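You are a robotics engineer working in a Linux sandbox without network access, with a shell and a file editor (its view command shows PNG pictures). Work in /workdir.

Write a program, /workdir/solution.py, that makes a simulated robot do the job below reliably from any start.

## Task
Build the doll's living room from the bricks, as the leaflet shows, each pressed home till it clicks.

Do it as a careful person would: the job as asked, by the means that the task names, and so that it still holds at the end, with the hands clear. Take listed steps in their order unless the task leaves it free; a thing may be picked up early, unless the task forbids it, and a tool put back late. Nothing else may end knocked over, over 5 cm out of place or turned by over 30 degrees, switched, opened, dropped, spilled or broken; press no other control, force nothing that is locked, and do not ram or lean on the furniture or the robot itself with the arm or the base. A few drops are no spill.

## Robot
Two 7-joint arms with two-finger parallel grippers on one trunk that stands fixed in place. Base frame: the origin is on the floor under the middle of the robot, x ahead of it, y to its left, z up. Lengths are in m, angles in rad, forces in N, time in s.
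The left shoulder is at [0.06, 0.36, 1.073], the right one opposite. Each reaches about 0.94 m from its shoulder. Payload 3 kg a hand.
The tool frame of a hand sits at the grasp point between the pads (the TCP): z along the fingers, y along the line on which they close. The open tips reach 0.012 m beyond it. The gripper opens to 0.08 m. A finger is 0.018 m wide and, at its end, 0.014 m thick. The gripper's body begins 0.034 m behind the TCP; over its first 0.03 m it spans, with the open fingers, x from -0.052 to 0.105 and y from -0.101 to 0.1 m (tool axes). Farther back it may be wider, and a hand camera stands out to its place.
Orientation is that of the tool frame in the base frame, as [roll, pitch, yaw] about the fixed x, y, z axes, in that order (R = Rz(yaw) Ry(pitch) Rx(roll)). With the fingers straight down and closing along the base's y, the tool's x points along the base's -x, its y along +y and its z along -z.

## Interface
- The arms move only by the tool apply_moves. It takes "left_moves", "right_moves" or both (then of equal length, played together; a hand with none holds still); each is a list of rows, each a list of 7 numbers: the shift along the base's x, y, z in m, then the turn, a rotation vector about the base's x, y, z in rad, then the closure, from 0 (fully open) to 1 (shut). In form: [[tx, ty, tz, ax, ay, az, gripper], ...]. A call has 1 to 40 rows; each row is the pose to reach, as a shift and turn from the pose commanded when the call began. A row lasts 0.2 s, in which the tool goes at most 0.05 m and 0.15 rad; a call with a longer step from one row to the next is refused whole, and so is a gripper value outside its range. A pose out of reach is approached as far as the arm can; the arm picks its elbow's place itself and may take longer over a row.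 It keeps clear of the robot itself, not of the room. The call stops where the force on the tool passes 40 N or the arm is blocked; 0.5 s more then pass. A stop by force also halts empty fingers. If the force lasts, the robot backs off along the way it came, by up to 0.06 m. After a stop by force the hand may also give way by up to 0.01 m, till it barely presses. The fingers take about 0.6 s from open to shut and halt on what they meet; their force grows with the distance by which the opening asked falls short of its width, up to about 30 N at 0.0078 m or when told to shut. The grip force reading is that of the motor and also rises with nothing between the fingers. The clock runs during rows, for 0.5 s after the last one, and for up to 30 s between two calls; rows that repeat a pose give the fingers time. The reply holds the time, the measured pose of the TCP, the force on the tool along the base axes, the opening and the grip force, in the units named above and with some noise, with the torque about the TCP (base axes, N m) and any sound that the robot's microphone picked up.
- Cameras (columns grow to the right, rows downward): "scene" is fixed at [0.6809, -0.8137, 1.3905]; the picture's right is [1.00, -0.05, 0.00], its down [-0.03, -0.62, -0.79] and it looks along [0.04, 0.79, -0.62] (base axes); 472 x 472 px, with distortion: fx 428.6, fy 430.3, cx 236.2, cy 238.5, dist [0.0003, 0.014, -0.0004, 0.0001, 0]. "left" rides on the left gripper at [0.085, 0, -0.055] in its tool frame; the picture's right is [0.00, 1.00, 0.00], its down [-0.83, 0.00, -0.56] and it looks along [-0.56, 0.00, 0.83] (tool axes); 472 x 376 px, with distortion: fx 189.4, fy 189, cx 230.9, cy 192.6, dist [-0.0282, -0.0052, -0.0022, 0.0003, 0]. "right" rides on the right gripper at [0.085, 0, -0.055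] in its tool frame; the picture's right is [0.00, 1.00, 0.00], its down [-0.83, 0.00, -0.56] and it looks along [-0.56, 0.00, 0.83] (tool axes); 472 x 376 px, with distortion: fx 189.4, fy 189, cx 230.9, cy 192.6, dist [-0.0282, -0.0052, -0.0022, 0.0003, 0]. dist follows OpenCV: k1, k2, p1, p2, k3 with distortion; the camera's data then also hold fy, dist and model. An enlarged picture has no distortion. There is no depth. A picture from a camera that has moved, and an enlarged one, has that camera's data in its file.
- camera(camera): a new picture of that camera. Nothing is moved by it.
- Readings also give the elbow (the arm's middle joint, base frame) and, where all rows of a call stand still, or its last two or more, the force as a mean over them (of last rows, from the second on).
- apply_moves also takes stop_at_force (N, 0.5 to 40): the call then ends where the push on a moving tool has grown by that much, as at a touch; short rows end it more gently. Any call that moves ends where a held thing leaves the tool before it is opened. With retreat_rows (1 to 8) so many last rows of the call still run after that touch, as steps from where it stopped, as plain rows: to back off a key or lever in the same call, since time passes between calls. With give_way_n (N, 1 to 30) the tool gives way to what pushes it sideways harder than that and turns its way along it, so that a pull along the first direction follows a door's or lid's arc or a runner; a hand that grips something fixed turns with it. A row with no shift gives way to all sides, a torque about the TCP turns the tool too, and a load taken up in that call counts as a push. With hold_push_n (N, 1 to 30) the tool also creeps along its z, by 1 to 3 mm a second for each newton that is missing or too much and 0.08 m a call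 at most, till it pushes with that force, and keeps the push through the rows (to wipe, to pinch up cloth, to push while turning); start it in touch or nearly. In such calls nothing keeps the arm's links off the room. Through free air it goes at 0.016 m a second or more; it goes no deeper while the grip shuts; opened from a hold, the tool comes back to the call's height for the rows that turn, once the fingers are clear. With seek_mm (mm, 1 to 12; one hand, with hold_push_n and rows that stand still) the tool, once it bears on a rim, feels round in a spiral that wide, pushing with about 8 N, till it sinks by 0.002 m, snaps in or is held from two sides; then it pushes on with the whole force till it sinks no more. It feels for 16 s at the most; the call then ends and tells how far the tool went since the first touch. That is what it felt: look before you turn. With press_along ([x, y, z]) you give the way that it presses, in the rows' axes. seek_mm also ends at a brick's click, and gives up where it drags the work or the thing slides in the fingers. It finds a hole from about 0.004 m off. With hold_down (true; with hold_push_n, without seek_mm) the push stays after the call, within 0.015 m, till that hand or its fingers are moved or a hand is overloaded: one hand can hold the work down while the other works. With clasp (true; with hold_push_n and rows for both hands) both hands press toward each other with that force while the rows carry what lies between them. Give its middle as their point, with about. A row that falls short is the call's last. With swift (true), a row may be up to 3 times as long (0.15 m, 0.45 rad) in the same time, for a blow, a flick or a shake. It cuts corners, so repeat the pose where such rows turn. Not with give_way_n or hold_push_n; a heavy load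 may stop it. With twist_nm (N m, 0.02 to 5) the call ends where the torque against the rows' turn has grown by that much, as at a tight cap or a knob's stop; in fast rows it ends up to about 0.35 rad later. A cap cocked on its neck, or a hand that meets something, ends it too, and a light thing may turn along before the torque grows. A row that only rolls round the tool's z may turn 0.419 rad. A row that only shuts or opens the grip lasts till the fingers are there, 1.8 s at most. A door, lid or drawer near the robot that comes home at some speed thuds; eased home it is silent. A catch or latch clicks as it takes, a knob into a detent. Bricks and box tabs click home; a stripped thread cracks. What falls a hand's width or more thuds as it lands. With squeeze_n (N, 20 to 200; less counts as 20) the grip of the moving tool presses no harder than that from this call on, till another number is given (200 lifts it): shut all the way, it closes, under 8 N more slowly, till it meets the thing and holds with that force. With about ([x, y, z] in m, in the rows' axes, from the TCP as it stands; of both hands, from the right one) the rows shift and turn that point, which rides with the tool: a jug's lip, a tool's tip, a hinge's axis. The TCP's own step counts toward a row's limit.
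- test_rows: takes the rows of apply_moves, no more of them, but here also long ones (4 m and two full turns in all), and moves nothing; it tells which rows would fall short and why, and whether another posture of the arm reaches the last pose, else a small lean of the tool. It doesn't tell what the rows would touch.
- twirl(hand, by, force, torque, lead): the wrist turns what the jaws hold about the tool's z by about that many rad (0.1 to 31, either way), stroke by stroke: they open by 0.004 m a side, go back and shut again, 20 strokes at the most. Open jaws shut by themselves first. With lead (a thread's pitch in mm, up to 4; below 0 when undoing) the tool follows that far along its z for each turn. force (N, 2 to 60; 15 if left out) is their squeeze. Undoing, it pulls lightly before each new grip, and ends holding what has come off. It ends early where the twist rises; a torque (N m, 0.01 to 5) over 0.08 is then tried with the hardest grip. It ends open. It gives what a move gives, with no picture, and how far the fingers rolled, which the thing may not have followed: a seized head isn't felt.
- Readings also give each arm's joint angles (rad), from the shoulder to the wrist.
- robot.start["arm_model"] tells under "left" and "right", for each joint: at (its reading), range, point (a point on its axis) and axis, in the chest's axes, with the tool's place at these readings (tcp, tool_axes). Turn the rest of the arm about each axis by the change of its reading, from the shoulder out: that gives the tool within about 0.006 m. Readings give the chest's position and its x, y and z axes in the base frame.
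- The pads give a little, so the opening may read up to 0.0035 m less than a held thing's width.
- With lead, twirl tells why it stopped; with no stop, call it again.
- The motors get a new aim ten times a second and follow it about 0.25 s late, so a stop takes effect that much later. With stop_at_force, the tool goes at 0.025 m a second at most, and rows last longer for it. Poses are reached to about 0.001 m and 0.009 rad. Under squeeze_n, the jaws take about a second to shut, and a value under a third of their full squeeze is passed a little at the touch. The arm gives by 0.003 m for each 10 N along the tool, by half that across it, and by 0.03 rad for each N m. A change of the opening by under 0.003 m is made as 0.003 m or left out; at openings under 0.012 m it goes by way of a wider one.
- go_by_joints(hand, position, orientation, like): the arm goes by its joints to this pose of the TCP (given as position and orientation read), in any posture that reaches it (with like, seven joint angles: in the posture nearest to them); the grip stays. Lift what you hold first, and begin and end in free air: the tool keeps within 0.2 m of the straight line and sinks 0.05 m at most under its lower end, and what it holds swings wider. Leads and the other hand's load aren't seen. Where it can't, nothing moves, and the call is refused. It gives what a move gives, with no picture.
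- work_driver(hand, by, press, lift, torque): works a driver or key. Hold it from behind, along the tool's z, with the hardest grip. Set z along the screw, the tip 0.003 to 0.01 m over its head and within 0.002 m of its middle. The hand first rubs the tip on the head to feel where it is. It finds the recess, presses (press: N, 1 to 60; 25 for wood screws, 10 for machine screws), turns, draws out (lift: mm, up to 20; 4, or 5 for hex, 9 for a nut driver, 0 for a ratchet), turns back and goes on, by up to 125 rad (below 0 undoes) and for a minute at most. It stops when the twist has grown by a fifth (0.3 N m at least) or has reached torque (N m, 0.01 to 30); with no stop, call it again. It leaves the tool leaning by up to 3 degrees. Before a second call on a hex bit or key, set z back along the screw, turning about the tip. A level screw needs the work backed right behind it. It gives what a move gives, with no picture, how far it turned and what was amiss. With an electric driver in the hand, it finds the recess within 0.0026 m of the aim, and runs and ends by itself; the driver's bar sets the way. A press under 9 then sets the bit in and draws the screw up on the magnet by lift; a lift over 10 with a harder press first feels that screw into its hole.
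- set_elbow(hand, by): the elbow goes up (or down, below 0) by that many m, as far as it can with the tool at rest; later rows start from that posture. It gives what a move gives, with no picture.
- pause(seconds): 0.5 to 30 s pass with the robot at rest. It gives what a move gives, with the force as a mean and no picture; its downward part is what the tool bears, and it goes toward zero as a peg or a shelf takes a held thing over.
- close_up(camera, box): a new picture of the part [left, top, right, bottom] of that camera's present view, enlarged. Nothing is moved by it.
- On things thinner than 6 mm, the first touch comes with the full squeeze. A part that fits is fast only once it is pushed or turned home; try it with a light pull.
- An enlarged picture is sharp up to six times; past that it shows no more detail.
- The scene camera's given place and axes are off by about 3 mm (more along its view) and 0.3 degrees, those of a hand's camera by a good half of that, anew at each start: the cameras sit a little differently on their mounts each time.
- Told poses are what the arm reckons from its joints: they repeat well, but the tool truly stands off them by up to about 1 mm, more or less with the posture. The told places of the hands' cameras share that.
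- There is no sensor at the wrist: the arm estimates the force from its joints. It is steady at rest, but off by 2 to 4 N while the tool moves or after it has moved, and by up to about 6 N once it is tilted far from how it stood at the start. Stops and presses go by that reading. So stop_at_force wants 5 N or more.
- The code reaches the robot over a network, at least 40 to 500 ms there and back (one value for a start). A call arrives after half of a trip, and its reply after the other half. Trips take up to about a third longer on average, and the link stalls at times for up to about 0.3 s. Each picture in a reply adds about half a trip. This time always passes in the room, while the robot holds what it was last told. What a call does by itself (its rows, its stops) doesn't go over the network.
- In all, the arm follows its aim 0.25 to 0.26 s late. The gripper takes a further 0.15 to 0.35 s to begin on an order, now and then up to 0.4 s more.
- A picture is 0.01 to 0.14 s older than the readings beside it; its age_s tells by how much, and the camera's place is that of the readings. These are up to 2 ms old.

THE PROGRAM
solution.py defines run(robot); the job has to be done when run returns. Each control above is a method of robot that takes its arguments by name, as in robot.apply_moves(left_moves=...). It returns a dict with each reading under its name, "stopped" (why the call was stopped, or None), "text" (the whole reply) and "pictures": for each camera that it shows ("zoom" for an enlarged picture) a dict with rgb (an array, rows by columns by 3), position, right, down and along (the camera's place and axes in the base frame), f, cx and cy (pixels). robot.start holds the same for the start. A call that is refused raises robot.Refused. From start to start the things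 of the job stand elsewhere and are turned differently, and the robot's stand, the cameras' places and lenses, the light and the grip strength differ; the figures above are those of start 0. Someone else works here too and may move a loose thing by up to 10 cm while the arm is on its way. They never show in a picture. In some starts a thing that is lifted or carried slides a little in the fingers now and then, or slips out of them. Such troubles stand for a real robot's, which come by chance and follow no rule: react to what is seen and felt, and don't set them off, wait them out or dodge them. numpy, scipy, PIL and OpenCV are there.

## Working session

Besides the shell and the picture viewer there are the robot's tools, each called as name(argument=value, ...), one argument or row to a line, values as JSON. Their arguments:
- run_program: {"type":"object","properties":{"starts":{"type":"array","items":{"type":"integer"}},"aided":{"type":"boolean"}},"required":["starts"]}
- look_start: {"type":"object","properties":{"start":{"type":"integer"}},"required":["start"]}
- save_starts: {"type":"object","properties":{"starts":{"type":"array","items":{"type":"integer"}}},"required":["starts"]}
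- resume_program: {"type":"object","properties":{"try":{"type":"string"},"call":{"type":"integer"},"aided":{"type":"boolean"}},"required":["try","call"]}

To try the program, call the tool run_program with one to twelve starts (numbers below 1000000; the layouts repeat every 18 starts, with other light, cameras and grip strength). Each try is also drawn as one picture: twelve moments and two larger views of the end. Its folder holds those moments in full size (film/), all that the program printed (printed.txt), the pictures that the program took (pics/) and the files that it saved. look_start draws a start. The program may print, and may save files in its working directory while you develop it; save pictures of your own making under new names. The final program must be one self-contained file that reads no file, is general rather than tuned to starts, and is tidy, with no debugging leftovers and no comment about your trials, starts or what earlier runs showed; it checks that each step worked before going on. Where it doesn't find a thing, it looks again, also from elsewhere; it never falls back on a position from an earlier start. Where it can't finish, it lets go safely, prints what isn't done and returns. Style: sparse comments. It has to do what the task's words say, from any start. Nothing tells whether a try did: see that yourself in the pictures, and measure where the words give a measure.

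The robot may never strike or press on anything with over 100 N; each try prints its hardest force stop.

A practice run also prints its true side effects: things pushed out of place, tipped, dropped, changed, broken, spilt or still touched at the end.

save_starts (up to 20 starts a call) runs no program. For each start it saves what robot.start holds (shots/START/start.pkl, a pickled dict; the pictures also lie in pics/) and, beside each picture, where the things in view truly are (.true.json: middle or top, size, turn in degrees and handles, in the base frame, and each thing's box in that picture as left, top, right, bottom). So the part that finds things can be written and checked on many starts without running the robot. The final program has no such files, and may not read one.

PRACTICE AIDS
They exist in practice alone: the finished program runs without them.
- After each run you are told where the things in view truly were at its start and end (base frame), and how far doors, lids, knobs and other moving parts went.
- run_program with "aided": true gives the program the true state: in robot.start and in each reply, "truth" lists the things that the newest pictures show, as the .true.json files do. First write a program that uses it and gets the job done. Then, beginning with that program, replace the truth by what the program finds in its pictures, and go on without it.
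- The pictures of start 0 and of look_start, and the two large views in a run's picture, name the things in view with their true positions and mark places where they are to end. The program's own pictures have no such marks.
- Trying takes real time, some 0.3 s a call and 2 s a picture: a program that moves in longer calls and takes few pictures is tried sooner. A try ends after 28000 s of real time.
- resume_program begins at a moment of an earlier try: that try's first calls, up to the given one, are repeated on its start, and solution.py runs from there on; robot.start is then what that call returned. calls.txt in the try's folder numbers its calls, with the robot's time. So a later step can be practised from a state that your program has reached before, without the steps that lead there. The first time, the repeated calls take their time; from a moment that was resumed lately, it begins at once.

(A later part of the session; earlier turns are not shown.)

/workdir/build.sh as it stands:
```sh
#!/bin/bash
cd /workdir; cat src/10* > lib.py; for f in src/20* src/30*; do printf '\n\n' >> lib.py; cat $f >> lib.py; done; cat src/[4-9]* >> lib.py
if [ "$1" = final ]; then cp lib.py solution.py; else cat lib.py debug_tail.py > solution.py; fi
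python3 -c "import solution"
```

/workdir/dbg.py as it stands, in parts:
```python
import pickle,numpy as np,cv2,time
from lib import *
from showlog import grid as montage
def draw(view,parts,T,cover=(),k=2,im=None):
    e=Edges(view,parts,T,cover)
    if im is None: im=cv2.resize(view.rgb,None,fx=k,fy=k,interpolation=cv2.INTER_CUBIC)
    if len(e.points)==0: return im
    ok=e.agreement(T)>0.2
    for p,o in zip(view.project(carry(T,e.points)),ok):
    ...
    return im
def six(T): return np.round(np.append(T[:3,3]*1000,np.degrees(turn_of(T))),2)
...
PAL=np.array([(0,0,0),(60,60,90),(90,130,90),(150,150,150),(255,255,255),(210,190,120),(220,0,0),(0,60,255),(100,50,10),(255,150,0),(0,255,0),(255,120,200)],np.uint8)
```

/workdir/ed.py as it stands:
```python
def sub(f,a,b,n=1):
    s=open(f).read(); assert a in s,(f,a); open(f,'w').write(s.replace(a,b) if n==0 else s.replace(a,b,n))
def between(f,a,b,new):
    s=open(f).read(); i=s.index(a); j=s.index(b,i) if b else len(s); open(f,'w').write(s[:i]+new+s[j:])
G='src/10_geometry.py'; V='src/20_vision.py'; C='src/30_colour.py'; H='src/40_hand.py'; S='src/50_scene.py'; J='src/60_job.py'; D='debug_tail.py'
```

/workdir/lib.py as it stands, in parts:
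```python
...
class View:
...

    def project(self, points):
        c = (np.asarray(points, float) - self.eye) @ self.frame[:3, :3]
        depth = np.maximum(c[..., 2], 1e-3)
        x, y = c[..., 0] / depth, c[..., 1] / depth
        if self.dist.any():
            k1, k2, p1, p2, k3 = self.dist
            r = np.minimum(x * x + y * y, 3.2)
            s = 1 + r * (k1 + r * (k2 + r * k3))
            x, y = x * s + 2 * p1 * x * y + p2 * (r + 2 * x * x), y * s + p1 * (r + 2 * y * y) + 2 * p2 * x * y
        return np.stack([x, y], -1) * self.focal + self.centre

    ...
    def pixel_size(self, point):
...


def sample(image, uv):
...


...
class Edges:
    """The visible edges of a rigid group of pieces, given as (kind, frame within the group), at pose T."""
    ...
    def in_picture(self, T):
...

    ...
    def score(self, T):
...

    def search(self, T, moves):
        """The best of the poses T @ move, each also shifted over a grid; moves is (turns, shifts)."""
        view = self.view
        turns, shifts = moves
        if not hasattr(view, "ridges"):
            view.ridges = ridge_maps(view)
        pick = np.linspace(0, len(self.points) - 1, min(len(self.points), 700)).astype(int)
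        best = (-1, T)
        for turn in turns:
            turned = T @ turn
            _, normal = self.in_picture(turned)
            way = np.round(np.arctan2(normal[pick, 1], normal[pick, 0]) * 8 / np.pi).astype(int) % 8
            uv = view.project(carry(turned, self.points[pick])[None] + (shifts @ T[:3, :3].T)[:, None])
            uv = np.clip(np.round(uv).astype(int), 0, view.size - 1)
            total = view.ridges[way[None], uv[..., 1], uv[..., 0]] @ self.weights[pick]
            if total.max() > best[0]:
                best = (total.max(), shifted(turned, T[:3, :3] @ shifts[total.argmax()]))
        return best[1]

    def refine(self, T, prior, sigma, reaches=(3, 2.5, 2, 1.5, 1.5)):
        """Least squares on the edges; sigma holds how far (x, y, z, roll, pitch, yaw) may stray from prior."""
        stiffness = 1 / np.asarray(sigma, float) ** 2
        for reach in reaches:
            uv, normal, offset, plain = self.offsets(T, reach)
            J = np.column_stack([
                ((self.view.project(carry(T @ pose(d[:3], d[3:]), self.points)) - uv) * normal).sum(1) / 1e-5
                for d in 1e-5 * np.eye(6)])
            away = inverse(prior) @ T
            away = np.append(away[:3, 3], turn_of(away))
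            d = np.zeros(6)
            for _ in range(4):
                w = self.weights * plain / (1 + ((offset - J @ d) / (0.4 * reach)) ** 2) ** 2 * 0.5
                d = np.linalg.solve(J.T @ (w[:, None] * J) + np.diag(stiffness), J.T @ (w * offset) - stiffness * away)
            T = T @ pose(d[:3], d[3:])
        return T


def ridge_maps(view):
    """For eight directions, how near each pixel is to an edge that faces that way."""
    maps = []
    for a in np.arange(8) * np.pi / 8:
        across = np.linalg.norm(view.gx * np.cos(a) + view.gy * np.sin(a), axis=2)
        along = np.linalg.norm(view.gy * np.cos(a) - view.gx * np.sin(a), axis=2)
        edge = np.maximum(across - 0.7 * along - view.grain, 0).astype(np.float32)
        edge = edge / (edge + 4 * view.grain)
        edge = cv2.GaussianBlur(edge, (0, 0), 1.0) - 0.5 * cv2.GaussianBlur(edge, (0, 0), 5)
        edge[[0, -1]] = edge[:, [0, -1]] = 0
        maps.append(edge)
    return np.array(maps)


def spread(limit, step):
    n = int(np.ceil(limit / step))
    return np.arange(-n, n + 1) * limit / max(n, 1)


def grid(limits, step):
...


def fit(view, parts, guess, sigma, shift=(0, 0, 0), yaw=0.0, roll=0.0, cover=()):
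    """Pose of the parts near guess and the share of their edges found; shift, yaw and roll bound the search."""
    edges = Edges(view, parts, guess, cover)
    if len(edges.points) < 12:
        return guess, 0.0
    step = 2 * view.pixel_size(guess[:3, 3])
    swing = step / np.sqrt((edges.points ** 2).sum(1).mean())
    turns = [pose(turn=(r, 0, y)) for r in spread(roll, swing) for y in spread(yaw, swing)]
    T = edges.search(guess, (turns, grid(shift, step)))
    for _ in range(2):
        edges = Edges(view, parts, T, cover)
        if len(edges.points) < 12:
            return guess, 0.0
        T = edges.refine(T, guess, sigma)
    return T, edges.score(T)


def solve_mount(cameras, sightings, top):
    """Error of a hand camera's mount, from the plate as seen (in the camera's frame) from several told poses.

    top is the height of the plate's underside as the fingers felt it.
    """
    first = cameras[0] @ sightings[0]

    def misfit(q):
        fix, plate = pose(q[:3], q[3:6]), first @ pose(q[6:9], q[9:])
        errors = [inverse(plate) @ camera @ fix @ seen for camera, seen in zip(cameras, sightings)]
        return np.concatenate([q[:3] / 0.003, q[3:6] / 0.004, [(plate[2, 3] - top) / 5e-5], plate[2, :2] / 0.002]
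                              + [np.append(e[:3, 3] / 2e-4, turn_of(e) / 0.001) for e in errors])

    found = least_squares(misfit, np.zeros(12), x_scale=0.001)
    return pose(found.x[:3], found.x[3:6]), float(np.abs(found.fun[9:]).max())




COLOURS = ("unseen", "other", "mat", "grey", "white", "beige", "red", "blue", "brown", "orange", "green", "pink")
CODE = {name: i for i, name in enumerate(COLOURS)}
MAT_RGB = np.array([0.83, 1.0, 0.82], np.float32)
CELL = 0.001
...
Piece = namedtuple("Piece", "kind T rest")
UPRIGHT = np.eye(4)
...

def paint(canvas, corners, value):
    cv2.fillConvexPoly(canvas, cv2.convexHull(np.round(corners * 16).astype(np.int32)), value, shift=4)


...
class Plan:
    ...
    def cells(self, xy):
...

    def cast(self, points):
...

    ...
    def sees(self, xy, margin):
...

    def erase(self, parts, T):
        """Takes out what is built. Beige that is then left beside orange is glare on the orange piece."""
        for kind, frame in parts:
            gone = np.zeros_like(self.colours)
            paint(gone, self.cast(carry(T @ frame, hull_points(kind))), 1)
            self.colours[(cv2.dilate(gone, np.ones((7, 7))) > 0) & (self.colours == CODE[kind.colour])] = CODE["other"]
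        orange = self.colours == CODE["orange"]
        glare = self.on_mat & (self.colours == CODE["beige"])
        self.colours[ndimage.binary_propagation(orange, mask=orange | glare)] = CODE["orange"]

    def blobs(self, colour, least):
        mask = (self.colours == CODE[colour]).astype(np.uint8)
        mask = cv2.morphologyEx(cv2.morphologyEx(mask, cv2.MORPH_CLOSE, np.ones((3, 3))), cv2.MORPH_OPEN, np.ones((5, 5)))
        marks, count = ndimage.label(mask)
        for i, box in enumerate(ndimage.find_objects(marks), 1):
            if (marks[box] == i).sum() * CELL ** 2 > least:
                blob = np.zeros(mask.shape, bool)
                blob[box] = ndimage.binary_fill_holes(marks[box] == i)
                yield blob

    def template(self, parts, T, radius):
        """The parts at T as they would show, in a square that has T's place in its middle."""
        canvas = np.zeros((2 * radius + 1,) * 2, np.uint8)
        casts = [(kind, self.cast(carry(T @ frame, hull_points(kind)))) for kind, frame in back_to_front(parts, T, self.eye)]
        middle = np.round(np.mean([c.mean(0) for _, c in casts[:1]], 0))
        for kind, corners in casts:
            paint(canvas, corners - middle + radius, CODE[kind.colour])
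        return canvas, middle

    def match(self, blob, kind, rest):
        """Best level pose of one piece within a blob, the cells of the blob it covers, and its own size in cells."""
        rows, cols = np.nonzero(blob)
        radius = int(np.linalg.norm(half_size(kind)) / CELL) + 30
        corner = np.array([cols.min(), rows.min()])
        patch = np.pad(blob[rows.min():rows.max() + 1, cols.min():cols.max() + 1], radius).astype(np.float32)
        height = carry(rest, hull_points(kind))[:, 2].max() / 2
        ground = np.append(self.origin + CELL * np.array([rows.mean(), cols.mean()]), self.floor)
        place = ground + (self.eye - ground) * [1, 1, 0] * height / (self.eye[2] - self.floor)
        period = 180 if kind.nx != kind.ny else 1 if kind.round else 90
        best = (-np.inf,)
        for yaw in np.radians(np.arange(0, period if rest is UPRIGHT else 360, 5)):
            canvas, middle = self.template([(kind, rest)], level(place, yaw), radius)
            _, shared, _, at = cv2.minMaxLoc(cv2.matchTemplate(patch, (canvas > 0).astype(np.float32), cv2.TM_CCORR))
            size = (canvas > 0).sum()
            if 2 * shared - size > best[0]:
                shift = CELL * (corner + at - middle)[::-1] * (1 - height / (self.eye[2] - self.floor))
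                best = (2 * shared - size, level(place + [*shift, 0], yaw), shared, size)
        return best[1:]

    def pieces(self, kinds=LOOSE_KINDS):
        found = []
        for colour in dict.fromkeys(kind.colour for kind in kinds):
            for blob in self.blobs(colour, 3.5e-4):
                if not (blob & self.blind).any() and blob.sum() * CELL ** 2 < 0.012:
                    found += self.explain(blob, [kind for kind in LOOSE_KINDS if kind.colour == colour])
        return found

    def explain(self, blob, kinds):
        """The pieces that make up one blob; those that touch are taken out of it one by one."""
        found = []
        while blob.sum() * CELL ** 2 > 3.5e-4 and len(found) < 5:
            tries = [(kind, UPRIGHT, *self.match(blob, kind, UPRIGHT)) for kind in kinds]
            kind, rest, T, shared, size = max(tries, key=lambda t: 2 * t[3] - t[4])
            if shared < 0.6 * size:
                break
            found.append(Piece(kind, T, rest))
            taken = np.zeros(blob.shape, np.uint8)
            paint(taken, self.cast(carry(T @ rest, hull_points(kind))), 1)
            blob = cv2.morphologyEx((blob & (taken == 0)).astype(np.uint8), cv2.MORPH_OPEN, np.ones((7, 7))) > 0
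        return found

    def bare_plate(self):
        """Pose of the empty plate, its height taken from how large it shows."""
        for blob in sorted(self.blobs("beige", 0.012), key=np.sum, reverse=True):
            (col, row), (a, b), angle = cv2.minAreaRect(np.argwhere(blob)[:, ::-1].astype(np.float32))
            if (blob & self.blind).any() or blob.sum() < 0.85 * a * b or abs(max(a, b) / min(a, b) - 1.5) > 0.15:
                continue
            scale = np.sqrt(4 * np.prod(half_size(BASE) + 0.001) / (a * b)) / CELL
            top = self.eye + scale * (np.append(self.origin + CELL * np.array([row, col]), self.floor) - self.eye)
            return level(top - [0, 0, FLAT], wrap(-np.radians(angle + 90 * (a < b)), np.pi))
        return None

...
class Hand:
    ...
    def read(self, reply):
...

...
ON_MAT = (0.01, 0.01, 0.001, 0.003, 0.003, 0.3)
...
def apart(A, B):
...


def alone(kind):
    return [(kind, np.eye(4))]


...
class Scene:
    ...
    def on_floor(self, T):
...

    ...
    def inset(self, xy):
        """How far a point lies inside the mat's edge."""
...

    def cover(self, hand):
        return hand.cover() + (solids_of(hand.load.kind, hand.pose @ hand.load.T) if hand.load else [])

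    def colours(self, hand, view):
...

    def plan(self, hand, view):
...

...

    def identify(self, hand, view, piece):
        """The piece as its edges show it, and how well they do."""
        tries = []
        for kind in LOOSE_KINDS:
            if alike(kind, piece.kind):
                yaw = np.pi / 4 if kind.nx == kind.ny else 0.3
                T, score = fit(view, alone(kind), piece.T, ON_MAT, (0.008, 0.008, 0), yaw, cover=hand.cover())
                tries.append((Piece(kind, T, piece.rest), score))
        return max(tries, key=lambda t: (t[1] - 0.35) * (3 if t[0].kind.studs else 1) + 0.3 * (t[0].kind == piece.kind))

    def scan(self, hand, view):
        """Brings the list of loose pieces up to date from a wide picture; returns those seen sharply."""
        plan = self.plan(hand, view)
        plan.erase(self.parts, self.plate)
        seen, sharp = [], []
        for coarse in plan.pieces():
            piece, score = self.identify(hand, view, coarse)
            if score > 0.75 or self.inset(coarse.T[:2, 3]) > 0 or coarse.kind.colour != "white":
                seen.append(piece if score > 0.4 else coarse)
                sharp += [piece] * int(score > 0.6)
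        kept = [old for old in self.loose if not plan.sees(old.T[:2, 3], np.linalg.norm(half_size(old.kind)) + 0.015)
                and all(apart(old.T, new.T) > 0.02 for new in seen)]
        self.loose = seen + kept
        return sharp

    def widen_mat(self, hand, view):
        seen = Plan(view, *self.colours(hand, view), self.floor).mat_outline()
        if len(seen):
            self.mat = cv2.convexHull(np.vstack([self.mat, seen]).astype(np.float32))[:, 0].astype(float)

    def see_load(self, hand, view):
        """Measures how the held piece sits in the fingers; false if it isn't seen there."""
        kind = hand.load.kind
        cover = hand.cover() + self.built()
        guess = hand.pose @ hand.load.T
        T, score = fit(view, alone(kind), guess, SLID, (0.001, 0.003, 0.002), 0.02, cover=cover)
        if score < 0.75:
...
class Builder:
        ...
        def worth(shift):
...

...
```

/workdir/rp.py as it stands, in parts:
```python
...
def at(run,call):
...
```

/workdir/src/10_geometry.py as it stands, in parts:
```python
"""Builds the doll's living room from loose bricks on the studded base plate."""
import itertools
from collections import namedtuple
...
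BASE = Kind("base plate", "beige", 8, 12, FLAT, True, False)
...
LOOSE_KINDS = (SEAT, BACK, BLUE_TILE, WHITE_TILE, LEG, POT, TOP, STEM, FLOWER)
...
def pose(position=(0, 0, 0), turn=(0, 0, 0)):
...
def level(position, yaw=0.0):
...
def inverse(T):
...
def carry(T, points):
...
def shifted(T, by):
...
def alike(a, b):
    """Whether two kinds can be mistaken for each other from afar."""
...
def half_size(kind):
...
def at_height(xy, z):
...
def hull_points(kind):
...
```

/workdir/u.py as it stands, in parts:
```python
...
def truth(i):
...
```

```bash
cd /workdir && cp -r src src_010 && python3 - <<'E'
from ed import *
between(V,'    def search(self, T, moves):','    def refine(','''    def search(self, T, turns, shifts, apart):
        """The likeliest few of the poses T @ turn, each also shifted by shifts, that lie this far apart."""
        view = self.view
        pick = np.linspace(0, len(self.points) - 1, min(len(self.points), 700)).astype(int)
        totals = []
        for turn in turns:
            _, normal = self.in_picture(T @ turn)
            way = np.round(np.arctan2(normal[pick, 1], normal[pick, 0]) * 8 / np.pi).astype(int) % 8
            uv = view.project(carry(T @ turn, self.points[pick])[None] + (shifts @ T[:3, :3].T)[:, None])
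            uv = np.clip(np.round(uv).astype(int), 0, view.size - 1)
            totals.append(view.ridges[way[None], uv[..., 1], uv[..., 0]] @ self.weights[pick])
        totals, found = np.array(totals), []
        while len(found) < 3 and np.isfinite(totals).any():
            turn, shift = np.unravel_index(totals.argmax(), totals.shape)
            found.append(T @ pose(shifts[shift]) @ turns[turn])
            totals[:, np.linalg.norm(shifts - shifts[shift], axis=1) < apart] = -np.inf
        return found

''')
between(V,'def ridge_maps(view):','def spread(','')
sub(V,'''    def project(self, points):''','''    @functools.cached_property
    def ridges(self):
        """For eight directions, how near each pixel is to an edge that faces that way."""
        maps = []
        for a in np.arange(8) * np.pi / 8:
            across = np.linalg.norm(self.gx * np.cos(a) + self.gy * np.sin(a), axis=2)
            along = np.linalg.norm(self.gy * np.cos(a) - self.gx * np.sin(a), axis=2)
            edge = np.maximum(across - 0.7 * along - self.grain, 0).astype(np.float32)
            edge = edge / (edge + 4 * self.grain)
            edge = cv2.GaussianBlur(edge, (0, 0), 1.0) - 0.5 * cv2.GaussianBlur(edge, (0, 0), 5)
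            edge[[0, -1]] = edge[:, [0, -1]] = 0
            maps.append(edge)
        return np.array(maps)

    def project(self, points):''')
sub(G,'import itertools','import functools\nimport itertools')
between(V,'    T = edges.search(guess, (turns','def solve_mount','''    best = (guess, 0.0)
    first, *others = edges.search(guess, turns, grid(shift, step), 2.2 * step)
    for T in [first, guess] + others if any(shift) else [first]:
        for _ in range(2):
            edges = Edges(view, parts, T, cover)
            T = edges.refine(T, guess, sigma)
        best = max(best, (T, edges.score(T)), key=lambda found: found[1])
        if best[1] > 0.87:
            break
    return best


''')
sub(V,'''        stiffness = 1 / np.asarray(sigma, float) ** 2
        for reach in reaches:''','''        stiffness = 1 / np.asarray(sigma, float) ** 2
        for reach in (3, 2.5, 2, 1.5, 1.5) if len(self.points) >= 12 else ():''')
sub(V,', sigma, reaches=(3, 2.5, 2, 1.5, 1.5)):',', sigma):')

# colours
sub(C,'MAT_RGB =','FAMILIES = (("red",), ("blue",), ("white",), ("green",), ("pink",), ("brown", "orange", "beige"))\nMAT_RGB =')
between(C,'    def erase(self, parts, T):','    def template(','''    def erase(self, parts, T):
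        """Takes out what is built, and the table's beige."""
        for kind, frame in parts:
            gone = np.zeros_like(self.colours)
            paint(gone, self.cast(carry(T @ frame, hull_points(kind))), 1)
            self.colours[(cv2.dilate(gone, np.ones((7, 7))) > 0) & (self.colours == CODE[kind.colour])] = CODE["other"]
        self.colours[~self.on_mat & (self.colours == CODE["beige"])] = CODE["other"]

    def blobs(self, family, least):
        mask = np.isin(self.colours, [CODE[colour] for colour in family]).astype(np.uint8)
        mask = cv2.morphologyEx(cv2.morphologyEx(mask, cv2.MORPH_CLOSE, np.ones((3, 3))), cv2.MORPH_OPEN, np.ones((5, 5)))
        marks, _ = ndimage.label(mask)
        for i, box in enumerate(ndimage.find_objects(marks), 1):
            if (marks[box] == i).sum() * CELL ** 2 > least:
                blob = np.zeros(mask.shape, bool)
                blob[box] = ndimage.binary_fill_holes(marks[box] == i)
                yield blob

''')
sub(C,'''        patch = np.pad(blob[rows.min():rows.max() + 1, cols.min():cols.max() + 1], radius).astype(np.float32)
''','''        worth = blob * np.where(self.colours == CODE[kind.colour], 1, 0.55)
        patch = np.pad(worth[rows.min():rows.max() + 1, cols.min():cols.max() + 1], radius).astype(np.float32)
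''')
between(C,'    def pieces(self','    def explain(','''    def pieces(self):
        found = []
        for family in FAMILIES:
            for blob in self.blobs(family, 3.5e-4):
                if not (blob & self.blind).any() and blob.sum() * CELL ** 2 < 0.012:
                    found += self.explain(blob, [kind for kind in LOOSE_KINDS if kind.colour in family])
        return found

''')
sub(C,'self.blobs("beige", 0.012)','self.blobs(["beige"], 0.012)')
sub(S,'(0.008, 0.008, 0), yaw, cover=hand.cover())','(0.014, 0.014, 0), yaw, cover=hand.cover())')
sub(S,'''            if score > 0.75 or self.inset(coarse.T[:2, 3]) > 0 or coarse.kind.colour != "white":
''','''            if score > 0.75 or (self.inset(coarse.T[:2, 3]) > 0 and not self.over_plate(coarse.T)):
''')
sub(S,'''    def cover(self, hand):''','''    def over_plate(self, T):
        return (np.abs((inverse(self.plate) @ T)[:2, 3]) < half_size(BASE) + 0.008).all()

    def cover(self, hand):''')
E
./build.sh; cat > bench.py <<'E'
from rp import *
import re,sys
from multiprocessing import Pool
def truth_of(run):
    i=int(run.split('start')[1])%18
    return [(t['name'],np.array(t['centre'][:2])) for t in u.truth(i)]
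def wide(run): return [int(m[1]) for m in re.finditer(r'#(\d+)   camera',open(f'runs/{run}/log.txt').read())]
def job(a):
    run,c=a; sc,h,v=at(run,c)
    if sc.plate is None or h.load: return ''
    if not len(sc.mat): sc.widen_mat(h,v)
    t=time.time(); old=list(sc.loose); plan=sc.plan(h,v); log=[]
    idf=sc.identify
    def spy(*a):
        r=idf(*a); log.append((a[2],*r)); return r
    sc.identify=spy
    sharp=sc.scan(h,v); T=truth_of(run); out=[]
    for co,p,s in log:
        if not any(q is p or q is co for q in sc.loose): continue
        d,n=min((np.linalg.norm(x-p.T[:2,3]),n) for n,x in T)
        ok=d<0.004 and n.split()[0]==p.kind.colour and ('tile' in n)==(not p.kind.studs)
        if not ok or s<0.6: out.append('%s %s d%.0f s%.2f'%(p.kind.name,np.round(p.T[:2,3],3),d*1000,s))
    gone=[o.kind.name+str(np.round(o.T[:2,3],3)) for o in old if all(apart(o.T,q.T)>0.01 for q in sc.loose)]
    return '%s #%d n=%d %.1fs %s %s'%(run,c,len(log),time.time()-t,out,'GONE '+str(gone) if gone else '') if out or gone else ''
if __name__=='__main__':
    J=[(r,c) for r in sys.argv[1:] for c in wide(r)]
    with Pool(2) as p: R=p.map(job,J)
    print('\n'.join(r for r in R if r)); print(len(J))
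E
OMP_NUM_THREADS=1 timeout 550 python3 bench.py 010_start0 010_start5 010_start11 | cut -c1-260
```

```text
010_start0 #16 n=9 1.7s ['red 2x3 brick [ 0.822 -0.262] d1 s0.54', 'red 2x3 brick [ 0.823 -0.188] d1 s0.56', 'white 2x2 brick [ 0.703 -0.308] d72 s0.71', 'orange 2x6 plate [ 0.7   -0.215] d65 s0.83', 'brown 2x2 brick [ 0.767 -0.32 ] d62 s0.81'] 
010_start0 #29 n=11 1.6s ['green round brick [0.744 0.198] d70 s0.81'] 
010_start0 #31 n=0 0.1s [] GONE ['red 2x3 brick[ 0.823 -0.188]']
010_start0 #37 n=4 0.4s ['green round brick [0.743 0.199] d69 s0.78', 'pink round plate [0.804 0.218] d63 s0.76'] 
010_start0 #39 n=6 1.0s ['pink round plate [0.806 0.217] d65 s0.92'] 
010_start0 #68 n=6 1.2s ['orange 2x6 plate [ 0.7   -0.215] d64 s0.99', 'brown 2x2 brick [ 0.766 -0.319] d61 s0.88'] 
010_start0 #118 n=7 1.0s ['green round brick [0.744 0.197] d71 s0.87', 'pink round plate [0.806 0.217] d64 s0.96'] 
010_start0 #141 n=4 0.7s ['green round brick [0.744 0.198] d70 s0.84', 'pink round plate [0.805 0.217] d64 s0.94'] 
010_start0 #171 n=4 1.1s ['brown 2x2 brick [ 0.767 -0.319] d62 s0.94'] 
010_start0 #194 n=4 1.4s ['white 2x2 brick [ 0.703 -0.308] d72 s0.96', 'brown 2x2 brick [ 0.767 -0.32 ] d62 s0.91'] 
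010_start0 #264 n=4 0.8s ['green round brick [0.744 0.199] d70 s0.88', 'pink round plate [0.805 0.218] d63 s0.90'] 
010_start0 #296 n=4 0.6s ['green round brick [0.745 0.198] d70 s0.92', 'pink round plate [0.806 0.217] d64 s0.93'] 
010_start0 #326 n=4 0.7s ['green round brick [0.744 0.198] d70 s0.85', 'pink round plate [0.805 0.218] d63 s0.91'] 
010_start0 #354 n=4 0.8s ['pink round plate [0.805 0.218] d63 s0.79'] 
010_start0 #381 n=3 0.6s ['pink round plate [0.805 0.217] d64 s0.83'] 
010_start0 #391 n=4 0.7s ['red 2x3 brick [0.836 0.363] d26 s0.93', 'green round brick [0.743 0.197] d71 s0.70', 'pink round plate [0.805 0.217] d64 s0.91'] 
010_start0 #420 n=2 0.6s ['white 2x2 brick [ 0.703 -0.309] d72 s0.96'] 
010_start0 #449 n=2 0.4s ['green round brick [0.743 0.197] d71 s0.78', 'pink round plate [0.804 0.216] d65 s0.69'] 
010_start0 #455 n=2 0.6s ['pink round plate [0.804 0.215] d66 s0.87'] 
010_start0 #457 n=2 0.6s ['white 2x2 brick [ 0.703 -0.309] d72 s0.96', 'brown 2x2 brick [ 0.767 -0.32 ] d62 s0.94'] 
010_start0 #486 n=2 0.6s ['white 2x2 brick [ 0.704 -0.308] d72 s0.96', 'orange 2x6 plate [ 0.701 -0.223] d67 s0.80'] 
010_start0 #537 n=1 0.5s ['white 2x2 brick [0.829 0.284] d27 s0.98'] 
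010_start0 #566 n=1 0.5s ['orange 2x6 plate [ 0.701 -0.215] d64 s0.91'] 
010_start0 #589 n=2 0.4s ['green round brick [0.744 0.198] d70 s0.92', 'pink round plate [0.806 0.217] d64 s0.94'] 
010_start0 #618 n=1 0.2s ['pink round plate [0.806 0.217] d64 s0.98'] 
010_start5 #16 n=9 1.6s ['red 2x3 brick [ 0.814 -0.303] d2 s0.56', 'white 2x2 brick [ 0.694 -0.346] d70 s0.83', 'orange 2x6 plate [ 0.695 -0.252] d64 s0.66', 'brown 2x2 brick [ 0.757 -0.36 ] d63 s0.67'] 
010_start5 #29 n=14 2.0s ['white tile [0.887 0.241] d12 s0.94', 'green round brick [0.751 0.16 ] d70 s0.83'] 
010_start5 #38 n=4 0.4s ['green round brick [0.75  0.159] d71 s0.73', 'pink round plate [0.805 0.168] d72 s0.54'] GONE ['pink round plate[0.813 0.177]']
010_start5 #41 n=6 1.0s ['pink round plate [0.813 0.177] d63 s0.91'] 
010_start5 #61 n=6 1.3s ['orange 2x6 plate [ 0.694 -0.251] d65 s0.95', 'brown 2x2 brick [ 0.757 -0.358] d61 s0.85'] 
010_start5 #118 n=7 0.9s ['green round brick [0.751 0.16 ] d70 s0.87', 'pink round plate [0.813 0.177] d63 s0.93'] 
010_start5 #146 n=4 0.6s ['green round brick [0.751 0.161] d69 s0.89', 'pink round plate [0.813 0.178] d62 s0.87'] 
010_start5 #170 n=4 1.1s ['brown 2x2 brick [ 0.758 -0.357] d61 s0.92'] 
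010_start5 #191 n=3 1.2s ['white 2x2 brick [ 0.695 -0.345] d71 s0.90'] GONE ['brown 2x2 brick[ 0.758 -0.358]']
010_start5 #228 n=4 1.0s ['white tile [ 0.674 -0.329] d85 s0.50', 'brown 2x2 brick [ 0.758 -0.359] d62 s0.84'] GONE ['white 2x2 brick[ 0.695 -0.345]']
010_start5 #250 n=3 0.6s ['green round brick [0.752 0.16 ] d70 s0.93', 'pink round plate [0.814 0.177] d63 s0.96'] 
010_start5 #286 n=4 0.8s ['pink round plate [0.813 0.178] d62 s0.82'] 
010_start5 #323 n=3 0.5s ['green round brick [0.751 0.16 ] d70 s0.87', 'pink round plate [0.813 0.178] d62 s0.92'] 
010_start5 #348 n=3 0.6s ['pink round plate [0.813 0.178] d62 s0.83'] 
010_start5 #371 n=3 0.6s ['pink round plate [0.813 0.178] d62 s0.83'] 
010_start5 #381 n=4 0.7s ['red 2x3 brick [0.835 0.313] d29 s0.92', 'green round brick [0.751 0.16 ] d70 s0.76', 'pink round plate [0.813 0.177] d63 s0.91'] 
010_start5 #410 n=2 0.6s ['white 2x2 brick [ 0.694 -0.345] d71 s0.91'] GONE ['white tile[ 0.677 -0.328]']
010_start5 #432 n=5 1.0s ['green round brick [0.751 0.16 ] d70 s0.76', 'pink round plate [0.813 0.177] d63 s0.64'] 
010_start5 #435 n=4 1.0s ['white 2x2 brick [ 0.694 -0.345] d71 s0.75', 'orange 2x6 plate [ 0.694 -0.253] d66 s0.54', 'brown 2x2 brick [ 0.757 -0.359] d62 s0.67'] 
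010_start5 #438 n=7 1.3s ['white 2x2 brick [0.875 0.241] d0 s0.56', 'green round brick [0.752 0.16 ] d70 s0.84', 'pink round plate [0.813 0.176] d64 s0.55'] 
010_start5 #441 n=8 1.5s ['white 2x2 brick [ 0.694 -0.345] d71 s0.78', 'white 2x2 brick [0.873 0.239] d2 s0.59', 'green round brick [0.751 0.159] d71 s0.69', 'pink round plate [0.812 0.175] d65 s0.53', 'orange 2x6 plate [ 0.694 -0.251] d65 s0.68', 'brown 2x2 b
010_start5 #444 n=3 0.5s ['green round brick [0.752 0.16 ] d70 s0.79', 'pink round plate [0.813 0.177] d63 s0.70'] 
010_start5 #447 n=3 0.7s ['white 2x2 brick [ 0.695 -0.344] d72 s0.57', 'orange 2x6 plate [ 0.694 -0.252] d65 s0.81', 'brown 2x2 brick [ 0.758 -0.358] d61 s0.72'] 
010_start11 #18 n=12 2.1s ['white 2x2 brick [ 0.679 -0.231] d71 s0.75', 'orange 2x6 plate [ 0.684 -0.138] d65 s0.87', 'brown 2x2 brick [ 0.74  -0.249] d62 s0.68'] 
010_start11 #31 n=11 1.5s ['white tile [0.911 0.346] d15 s0.85'] 
010_start11 #39 n=3 0.6s ['pink round plate [0.834 0.284] d62 s0.57'] 
010_start11 #41 n=6 1.0s ['pink round plate [0.833 0.281] d65 s0.73'] 
010_start11 #73 n=6 1.2s ['orange 2x6 plate [ 0.685 -0.138] d64 s0.99', 'brown 2x2 brick [ 0.741 -0.249] d62 s0.94'] 
99
```

```bash
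cd /workdir && cat > ids.py <<'E'
from rp import *
ims=[];lab=[]
for a in sys.argv[1:]:
    r,c=a.split(':'); sc,h,v=at(r,int(c)); log=[]
    if not len(sc.mat): sc.widen_mat(h,v)
    idf=sc.identify
    def spy(*a):
        x=idf(*a); log.append((a[2],*x)); return x
    sc.identify=spy; sc.scan(h,v); im=None
    for co,p,s in log:
        im=draw(v,[(p.kind,p.rest)],p.T,h.cover(),im=im); print(a,co.kind.name,np.round(co.T[:2,3],3),'->',p.kind.name,six(p.T),round(s,2))
    ims.append(im if im is not None else cv2.resize(v.rgb,None,fx=2,fy=2)); lab.append(cv2.resize(PAL[sc.colours(h,v)[0]],None,fx=2,fy=2,interpolation=0))
montage(ims+lab,'v/a.png',len(ims),0.7)
E
python3 ids.py 010_start0:486 010_start5:228 010_start5:191
```

```text
010_start0:486 white tile [ 0.702 -0.297] -> white 2x2 brick [ 703.55 -307.97  746.15    0.      0.      7.37] 0.96
010_start0:486 orange 2x6 plate [ 0.7   -0.215] -> orange 2x6 plate [ 700.84 -223.03  745.93   -0.02    0.      2.22] 0.8
010_start5:228 white tile [ 0.631 -0.3  ] -> white tile [ 622.83 -305.34  747.05    0.     -0.     55.  ] 0.17
010_start5:228 white tile [ 0.678 -0.33 ] -> white tile [ 674.28 -328.69  747.06   -0.     -0.      3.99] 0.5
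010_start5:228 white tile [ 0.82  -0.372] -> white tile [ 820.58 -372.68  746.97   -0.      0.     -3.41] 0.88
010_start5:228 brown 2x2 brick [ 0.758 -0.359] -> brown 2x2 brick [ 758.11 -358.59  746.73   -0.     -0.      2.49] 0.84
010_start5:191 white 2x2 brick [ 0.694 -0.345] -> white 2x2 brick [ 694.76 -345.19  746.62    0.01   -0.      5.48] 0.9
010_start5:191 white tile [ 0.752 -0.297] -> white tile [ 752.7  -298.13  746.87   -0.      0.      4.08] 0.75
010_start5:191 white tile [ 0.82  -0.372] -> white tile [ 820.14 -372.26  746.66    0.      0.     86.56] 0.95
```

View /workdir/v/a.png

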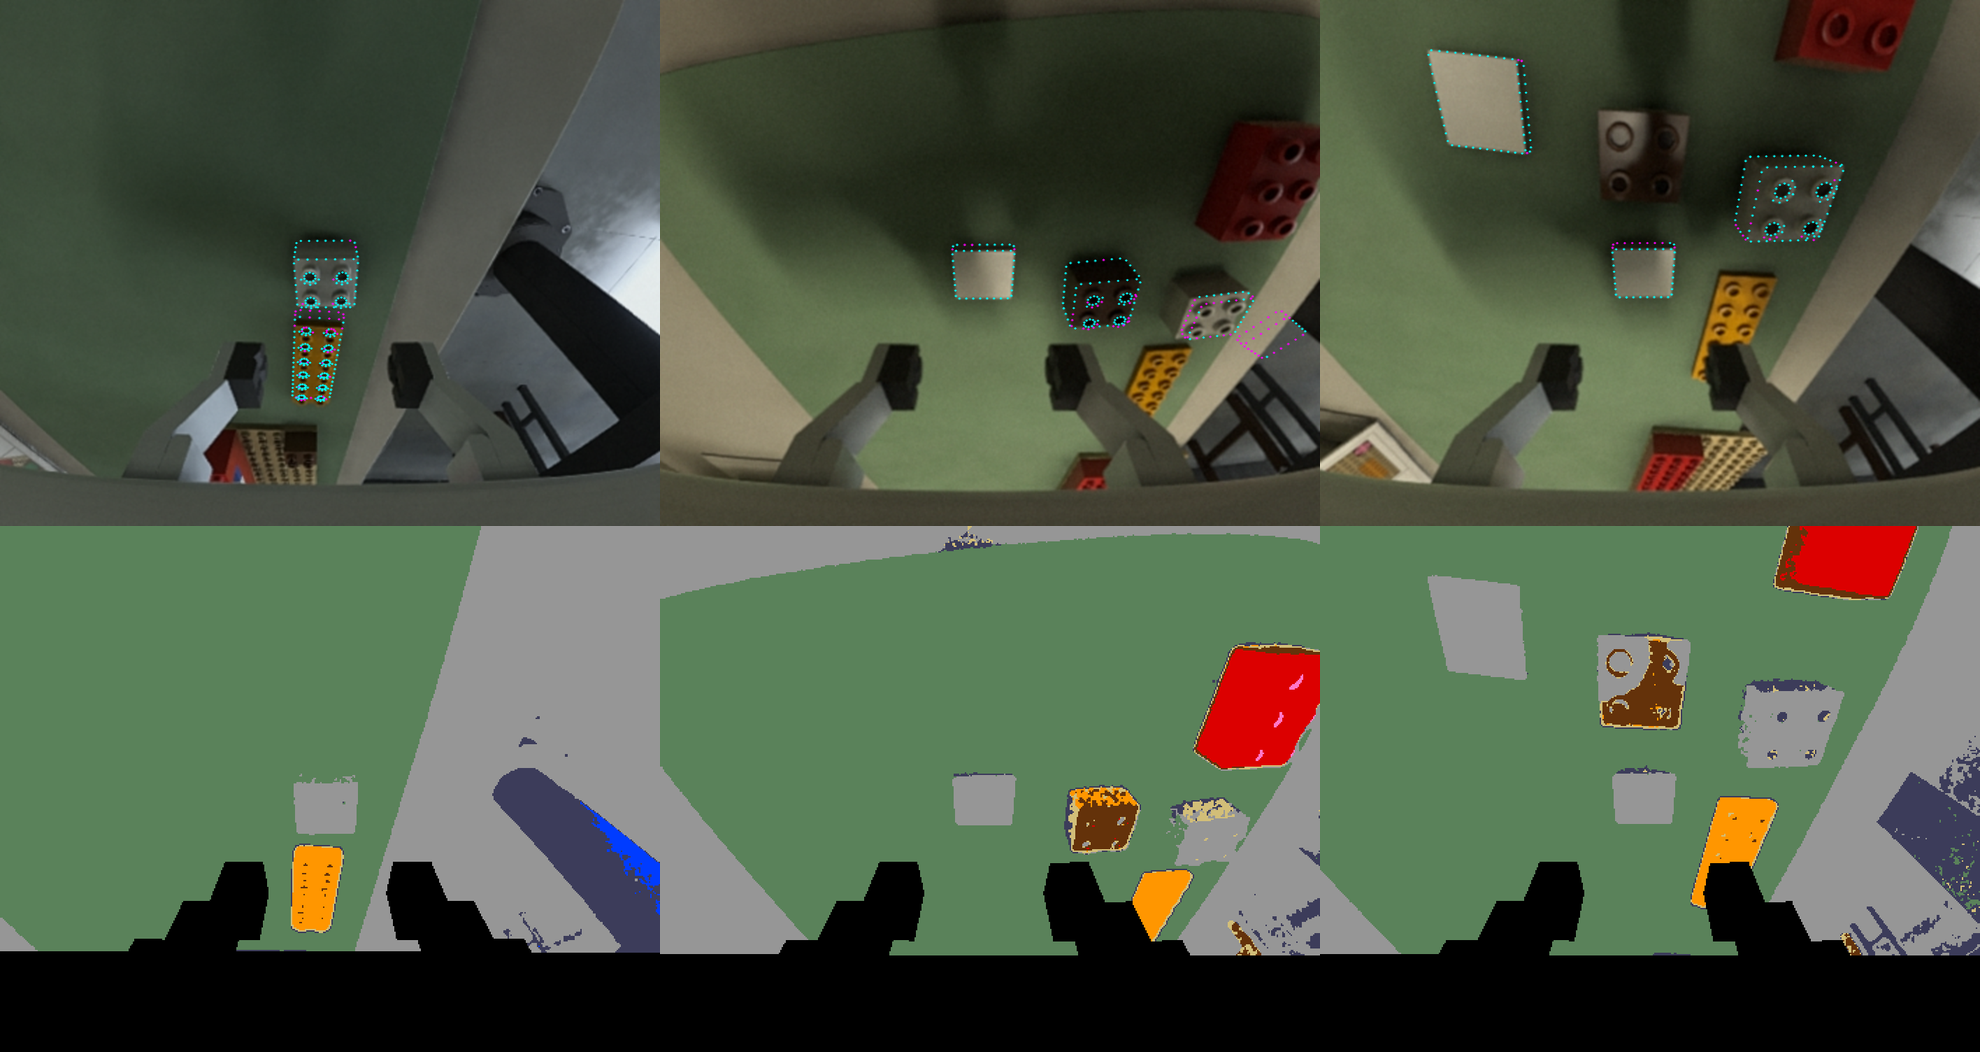

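```bash
cd /workdir && python3 - <<'E'
from ed import *
sub(C,'FAMILIES = (("red",), ("blue",), ("white",), ("green",), ("pink",), ("brown", "orange", "beige"))\n','KIN = {"red": ("pink", "brown"), "pink": ("red",), "brown": ("orange", "red"), "orange": ("brown",)}\n')
sub(C,'''def paint(canvas''','''def evidence(colours, colour):
    """How much each cell speaks for a piece of this colour; glare, shade and kindred hues count about half."""
    worth = np.full(len(COLOURS), -0.5, np.float32)
    worth[[CODE["mat"], CODE["grey"]]] = 0
    worth[[CODE[name] for name in ("unseen", "other", "white", "beige", *KIN.get(colour, ()))]] = 0.55
    worth[CODE[colour]] = 1
    return worth[colours]


def paint(canvas''')
between(C,'    def erase(self, parts, T):','    def blobs(','''    def silhouette(self, kind, T, margin=0):
        mask = np.zeros_like(self.colours)
        paint(mask, self.cast(carry(T, hull_points(kind))), 1)
        return cv2.dilate(mask, np.ones((2 * margin + 1,) * 2)) > 0

    def erase(self, parts, T):
        """Takes out what is built, and what lies around the mat."""
        self.colours[~self.on_mat & np.isin(self.colours, (CODE["beige"], CODE["other"]))] = CODE["grey"]
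        for kind, frame in parts:
            self.colours[self.silhouette(kind, T @ frame, 3) & np.isin(self.colours, (CODE[kind.colour], CODE["other"]))] = CODE["grey"]

''')
between(C,'    def match(self, blob','    def bare_plate','''    def match(self, blob, kind, rest):
        """Best level pose of one piece within a blob, the evidence for it, and its own size in cells."""
        rows, cols = np.nonzero(blob)
        radius = int(np.linalg.norm(half_size(kind)) / CELL) + 30
        corner = np.array([cols.min(), rows.min()])
        patch = np.pad(evidence(self.colours, kind.colour) * (blob | self.blind), radius)
        patch = patch[rows.min():rows.max() + 2 * radius + 1, cols.min():cols.max() + 2 * radius + 1]
        height = carry(rest, hull_points(kind))[:, 2].max() / 2
        ground = np.append(self.origin + CELL * np.array([rows.mean(), cols.mean()]), self.floor)
        place = ground + (self.eye - ground) * [1, 1, 0] * height / (self.eye[2] - self.floor)
        period = 180 if kind.nx != kind.ny else 1 if kind.round else 90
        best = (-np.inf,)
        for yaw in np.radians(np.arange(0, period if rest is UPRIGHT else 360, 5)):
            canvas, middle = self.template([(kind, rest)], level(place, yaw), radius)
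            _, shared, _, at = cv2.minMaxLoc(cv2.matchTemplate(patch, (canvas > 0).astype(np.float32), cv2.TM_CCORR))
            size = (canvas > 0).sum()
            if 2 * shared - size > best[0]:
                shift = CELL * (corner + at - middle)[::-1] * (1 - height / (self.eye[2] - self.floor))
                best = (2 * shared - size, level(place + [*shift, 0], yaw), shared, size)
        return best[1:]

    def pieces(self):
        blobs = self.blobs(set(COLOURS) - {"unseen", "mat", "grey"}, 3.5e-4)
        return [piece for blob in blobs if blob.sum() * CELL ** 2 < 0.02 for piece in self.explain(blob)]

    def explain(self, blob):
        """The pieces that show whole in one blob; those that touch are taken out of it one by one."""
        for _ in range(8):
            kinds = [kind for kind in LOOSE_KINDS if (self.colours[blob] == CODE[kind.colour]).sum() > 25 * kind.nx * kind.ny]
            tries = [(kind, UPRIGHT, *self.match(blob, kind, UPRIGHT)) for kind in kinds]
            tries = [t for t in tries if t[3] > 0.6 * t[4]]
            if not tries:
                return
            kind, rest, T, _, _ = max(tries, key=lambda t: 2 * t[3] - t[4])
            taken = self.silhouette(kind, T @ rest)
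            if not (taken & self.blind).any():
                yield Piece(kind, T, rest)
            blob = cv2.morphologyEx((blob & ~taken).astype(np.uint8), cv2.MORPH_OPEN, np.ones((7, 7))) > 0

''')
sub(V,'''    best = (guess, 0.0)
''','''    found = []
''')
sub(V,'''        best = max(best, (T, edges.score(T)), key=lambda found: found[1])
        if best[1] > 0.87:
            break
    return best
''','''        found.append((T, edges.score(T)))
        if found[-1][1] > 0.87:
            break
    return max(found, key=lambda f: f[1] - 8 * np.linalg.norm((f[0] - guess)[:3, 3]))


def blankness(view, kind, T):
    """Share of a piece's top that shows no edges, as on a tile."""
    uv = view.project(carry(T, at_height(grid(0.7 * half_size(kind), 0.001), kind.height)))[None]
    return (np.linalg.norm(np.concatenate([sample(view.gx, uv), sample(view.gy, uv)], -1), axis=-1) < 4 * view.grain).mean()
''')
between(S,'    def identify(','    def widen_mat','''    def identify(self, hand, view, piece):
        """The piece as its edges show it, and how well they do."""
        tries = []
        for kind in LOOSE_KINDS:
            if alike(kind, piece.kind):
                ray = view.eye - carry(piece.T, (0, 0, piece.kind.height))
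                guess = self.on_floor(shifted(piece.T, ray * (kind.height - piece.kind.height) / ray[2]))
                yaw = np.pi / 4 if kind.nx == kind.ny else 0.3
                T, score = fit(view, alone(kind), guess, ON_MAT, (0.012, 0.012, 0), yaw, cover=hand.cover())
                tries.append((Piece(kind, T, piece.rest), score * (1 if kind.studs else blankness(view, kind, T))))
        return max(tries, key=lambda t: t[1])

    def scan(self, hand, view):
        """Brings the list of loose pieces up to date from a wide picture; returns those seen sharply."""
        plan = self.plan(hand, view)
        plan.erase(self.parts, self.plate)
        sharp, vague, kept = [], [], []
        for coarse in plan.pieces():
            piece, score = self.identify(hand, view, coarse)
            likely = self.inset(coarse.T[:2, 3]) > 0 and not self.over_plate(coarse.T)
            if score > (0.6 if likely else 0.75):
                sharp.append(piece)
            elif likely:
                vague.append(piece if score > 0.4 else coarse)
        for old in self.loose:
            if near(old, sharp, 0.02):
                continue
            if near(old, vague, 0.03) or not plan.sees(old.T[:2, 3], np.linalg.norm(half_size(old.kind)) + 0.015):
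                kept.append(old)
            else:
                piece, score = self.identify(hand, view, old)
                sharp += [piece] * int(score > 0.65 and not near(piece, sharp, 0.02))
        self.loose = sharp + kept + [piece for piece in vague if not near(piece, kept, 0.03)]
        return sharp

''')
sub(S,'''def alone(kind):''','''def near(piece, others, within):
    return any(apart(piece.T, other.T) < within for other in others)


def alone(kind):''')
E
./build.sh; cat > bench.py <<'E'
from rp import *
import re,sys
from multiprocessing import Pool
def wide(run): return [int(m[1]) for m in re.finditer(r'#(\d+)   camera',open(f'runs/{run}/log.txt').read())]
def job(a):
    run,c=a; sc,h,v=at(run,c)
    if sc.plate is None or h.load: return None
    if not len(sc.mat): sc.widen_mat(h,v)
    t=time.time(); old=list(sc.loose); log=[]; plan=sc.plan(h,v)
    idf=sc.identify
    def spy(*a):
        r=idf(*a); log.append((a[2],*r)); return r
    sc.identify=spy; sc.loose=[]
    sharp=sc.scan(h,v)
    found=[(p.kind.name,p.T[:2,3],s) for co,p,s in log if any(q is p or q is co for q in sc.loose)]
    due=[(o.kind.name,o.T[:2,3]) for o in old if plan.sees(o.T[:2,3],np.linalg.norm(half_size(o.kind))+0.015)]
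    return run,c,found,due,time.time()-t
if __name__=='__main__':
    J=[(r,c) for r in sys.argv[1:] for c in wide(r)]
    with Pool(2) as p: R=[r for r in p.map(job,J) if r]
    n=0
    for run,c,found,due,t in R:
        good=[(k,x) for r in R if r[0]==run for k,x,s in r[2] if s>0.8]
        out=[]
        for k,x,s in found:
            n+=1
            votes=[(np.linalg.norm(x-y),kk) for kk,y in good if np.linalg.norm(x-y)<0.03]
            agree=sum(d<0.004 and kk==k for d,kk in votes)
            if agree<=len(votes)/2 or s<0.6: out.append('%s %s s%.2f %d/%d'%(k,np.round(x,3),s,agree,len(votes)))
        out+=['MISS %s %s'%(k,np.round(x,3)) for k,x in due if all(np.linalg.norm(x-y)>0.02 for _,y,_ in found)]
        if out: print(run,'#%d'%c,out)
    print(len(R),n,np.mean([r[4] for r in R]))
E
OMP_NUM_THREADS=1 timeout 570 python3 bench.py 010_start0 010_start5 010_start11 010_start10| cut -c1-300
```

```text
010_start0 #16 ['red 2x3 brick [ 0.822 -0.262] s0.54 2/2', 'red 2x3 brick [ 0.823 -0.188] s0.57 3/3']
010_start0 #391 ['red 2x3 brick [0.836 0.363] s0.93 1/3']
010_start0 #537 ['white 2x2 brick [0.829 0.284] s0.98 1/6']
010_start5 #16 ['white tile [ 0.752 -0.298] s0.52 3/3', 'red 2x3 brick [ 0.815 -0.304] s0.56 2/2']
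010_start5 #38 ['pink round plate [0.813 0.177] s0.50 9/9']
010_start5 #41 ['red 2x3 brick [0.807 0.31 ] s0.94 1/2']
010_start5 #146 ['blue tile [0.812 0.242] s0.45 3/3']
010_start5 #381 ['red 2x3 brick [0.835 0.313] s0.92 1/2']
010_start5 #410 ['MISS white tile [ 0.677 -0.328]']
010_start5 #435 ['orange 2x6 plate [ 0.694 -0.253] s0.52 2/2']
010_start5 #438 ['pink round plate [0.813 0.177] s0.57 9/9', 'white 2x2 brick [0.875 0.241] s0.56 4/4']
010_start5 #441 ['pink round plate [0.812 0.175] s0.55 9/9', 'white 2x2 brick [0.873 0.239] s0.59 4/4', 'MISS white 2x2 brick [0.658 0.011]']
010_start5 #447 ['white 2x2 brick [ 0.695 -0.344] s0.57 3/3']
010_start11 #18 ['white 2x2 brick [ 0.679 -0.231] s0.75 0/0', 'red 2x3 brick [ 0.801 -0.198] s0.73 0/0']
010_start11 #39 ['red 2x3 brick [ 0.801 -0.195] s0.61 0/0', 'pink round plate [0.834 0.284] s0.55 0/0']
010_start11 #41 ['pink round plate [0.833 0.281] s0.73 0/0', 'red 2x3 brick [0.9  0.41] s0.76 0/0']
010_start10 #20 ['orange 2x6 plate [ 0.692 -0.24 ] s0.73 0/0', 'red 2x3 brick [ 0.753 -0.215] s0.73 0/0', 'white tile [ 0.752 -0.285] s0.79 0/0', 'brown 2x2 brick [ 0.757 -0.347] s0.76 0/0', 'red 2x3 brick [ 0.815 -0.291] s0.64 0/0', 'red 2x3 brick [ 0.819 -0.215] s0.66 0/0', 'white tile [ 0.82  -0.
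010_start10 #33 ['orange 2x6 plate [ 0.69  -0.238] s0.74 0/0', 'red 2x3 brick [ 0.75  -0.213] s0.73 0/0', 'white tile [ 0.748 -0.283] s0.64 0/0', 'brown 2x2 brick [ 0.753 -0.345] s0.76 0/0', 'red 2x3 brick [ 0.811 -0.289] s0.60 0/0', 'red 2x3 brick [ 0.814 -0.214] s0.69 0/0', 'white tile [ 0.815 -0.
61 232 1.244523064034884
```

```bash
cd /workdir && cat > t10.py <<'E'
from bench import *
import lib
def job(a):
    run,c=a; sc,h,v=at(run,c); out=[]
    if sc.plate is None or h.load or not len(sc.mat): return []
    plan=sc.plan(h,v); plan.erase(sc.parts,sc.plate)
    for co in plan.pieces():
        if co.kind.colour not in('white','blue') or sc.inset(co.T[:2,3])<0 or sc.over_plate(co.T): continue
        p,s=sc.identify(h,v,co)
        uv=v.project(carry(p.T,at_height(grid(0.7*half_size(p.kind),0.001),p.kind.height)))[None]
        g=np.linalg.norm(np.concatenate([sample(v.gx,uv),sample(v.gy,uv)],-1),axis=-1)
        out.append((p.kind.name,s,v.grain,*np.percentile(g,[50,80,95]),v.pixel_size(p.T[:3,3])*1000))
    return out
J=[(r,c) for r in ['010_start0','010_start5','010_start11','010_start10'] for c in wide(r)]
with Pool(2) as p: R=sum(p.map(job,J),[])
for k in {r[0] for r in R}:
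    A=np.array([r[1:] for r in R if r[0]==k]); print(k,len(A)); print(np.percentile(A,[0,10,50,90,100],axis=0).round(3))
E
OMP_NUM_THREADS=1 python3 t10.py
```

```text
white tile 20
[[0.678 0.008 0.005 0.007 0.009 0.546]
 [0.742 0.008 0.006 0.009 0.012 0.605]
 [0.926 0.01  0.008 0.011 0.016 0.792]
 [1.    0.012 0.013 0.019 0.025 1.003]
 [1.    0.014 0.027 0.037 0.059 1.042]]
white 2x2 brick 25
[[0.563 0.006 0.04  0.079 0.127 0.624]
 [0.601 0.007 0.057 0.126 0.163 0.654]
 [0.897 0.007 0.103 0.212 0.342 0.869]
 [0.98  0.009 0.127 0.265 0.428 1.972]
 [0.984 0.012 0.163 0.272 0.455 2.033]]
blue tile 17
[[0.454 0.007 0.007 0.011 0.014 0.634]
 [0.642 0.007 0.008 0.013 0.016 0.65 ]
 [0.96  0.008 0.012 0.018 0.027 0.817]
 [0.998 0.009 0.024 0.049 0.069 1.109]
 [1.    0.01  0.035 0.061 0.1   1.224]]
```

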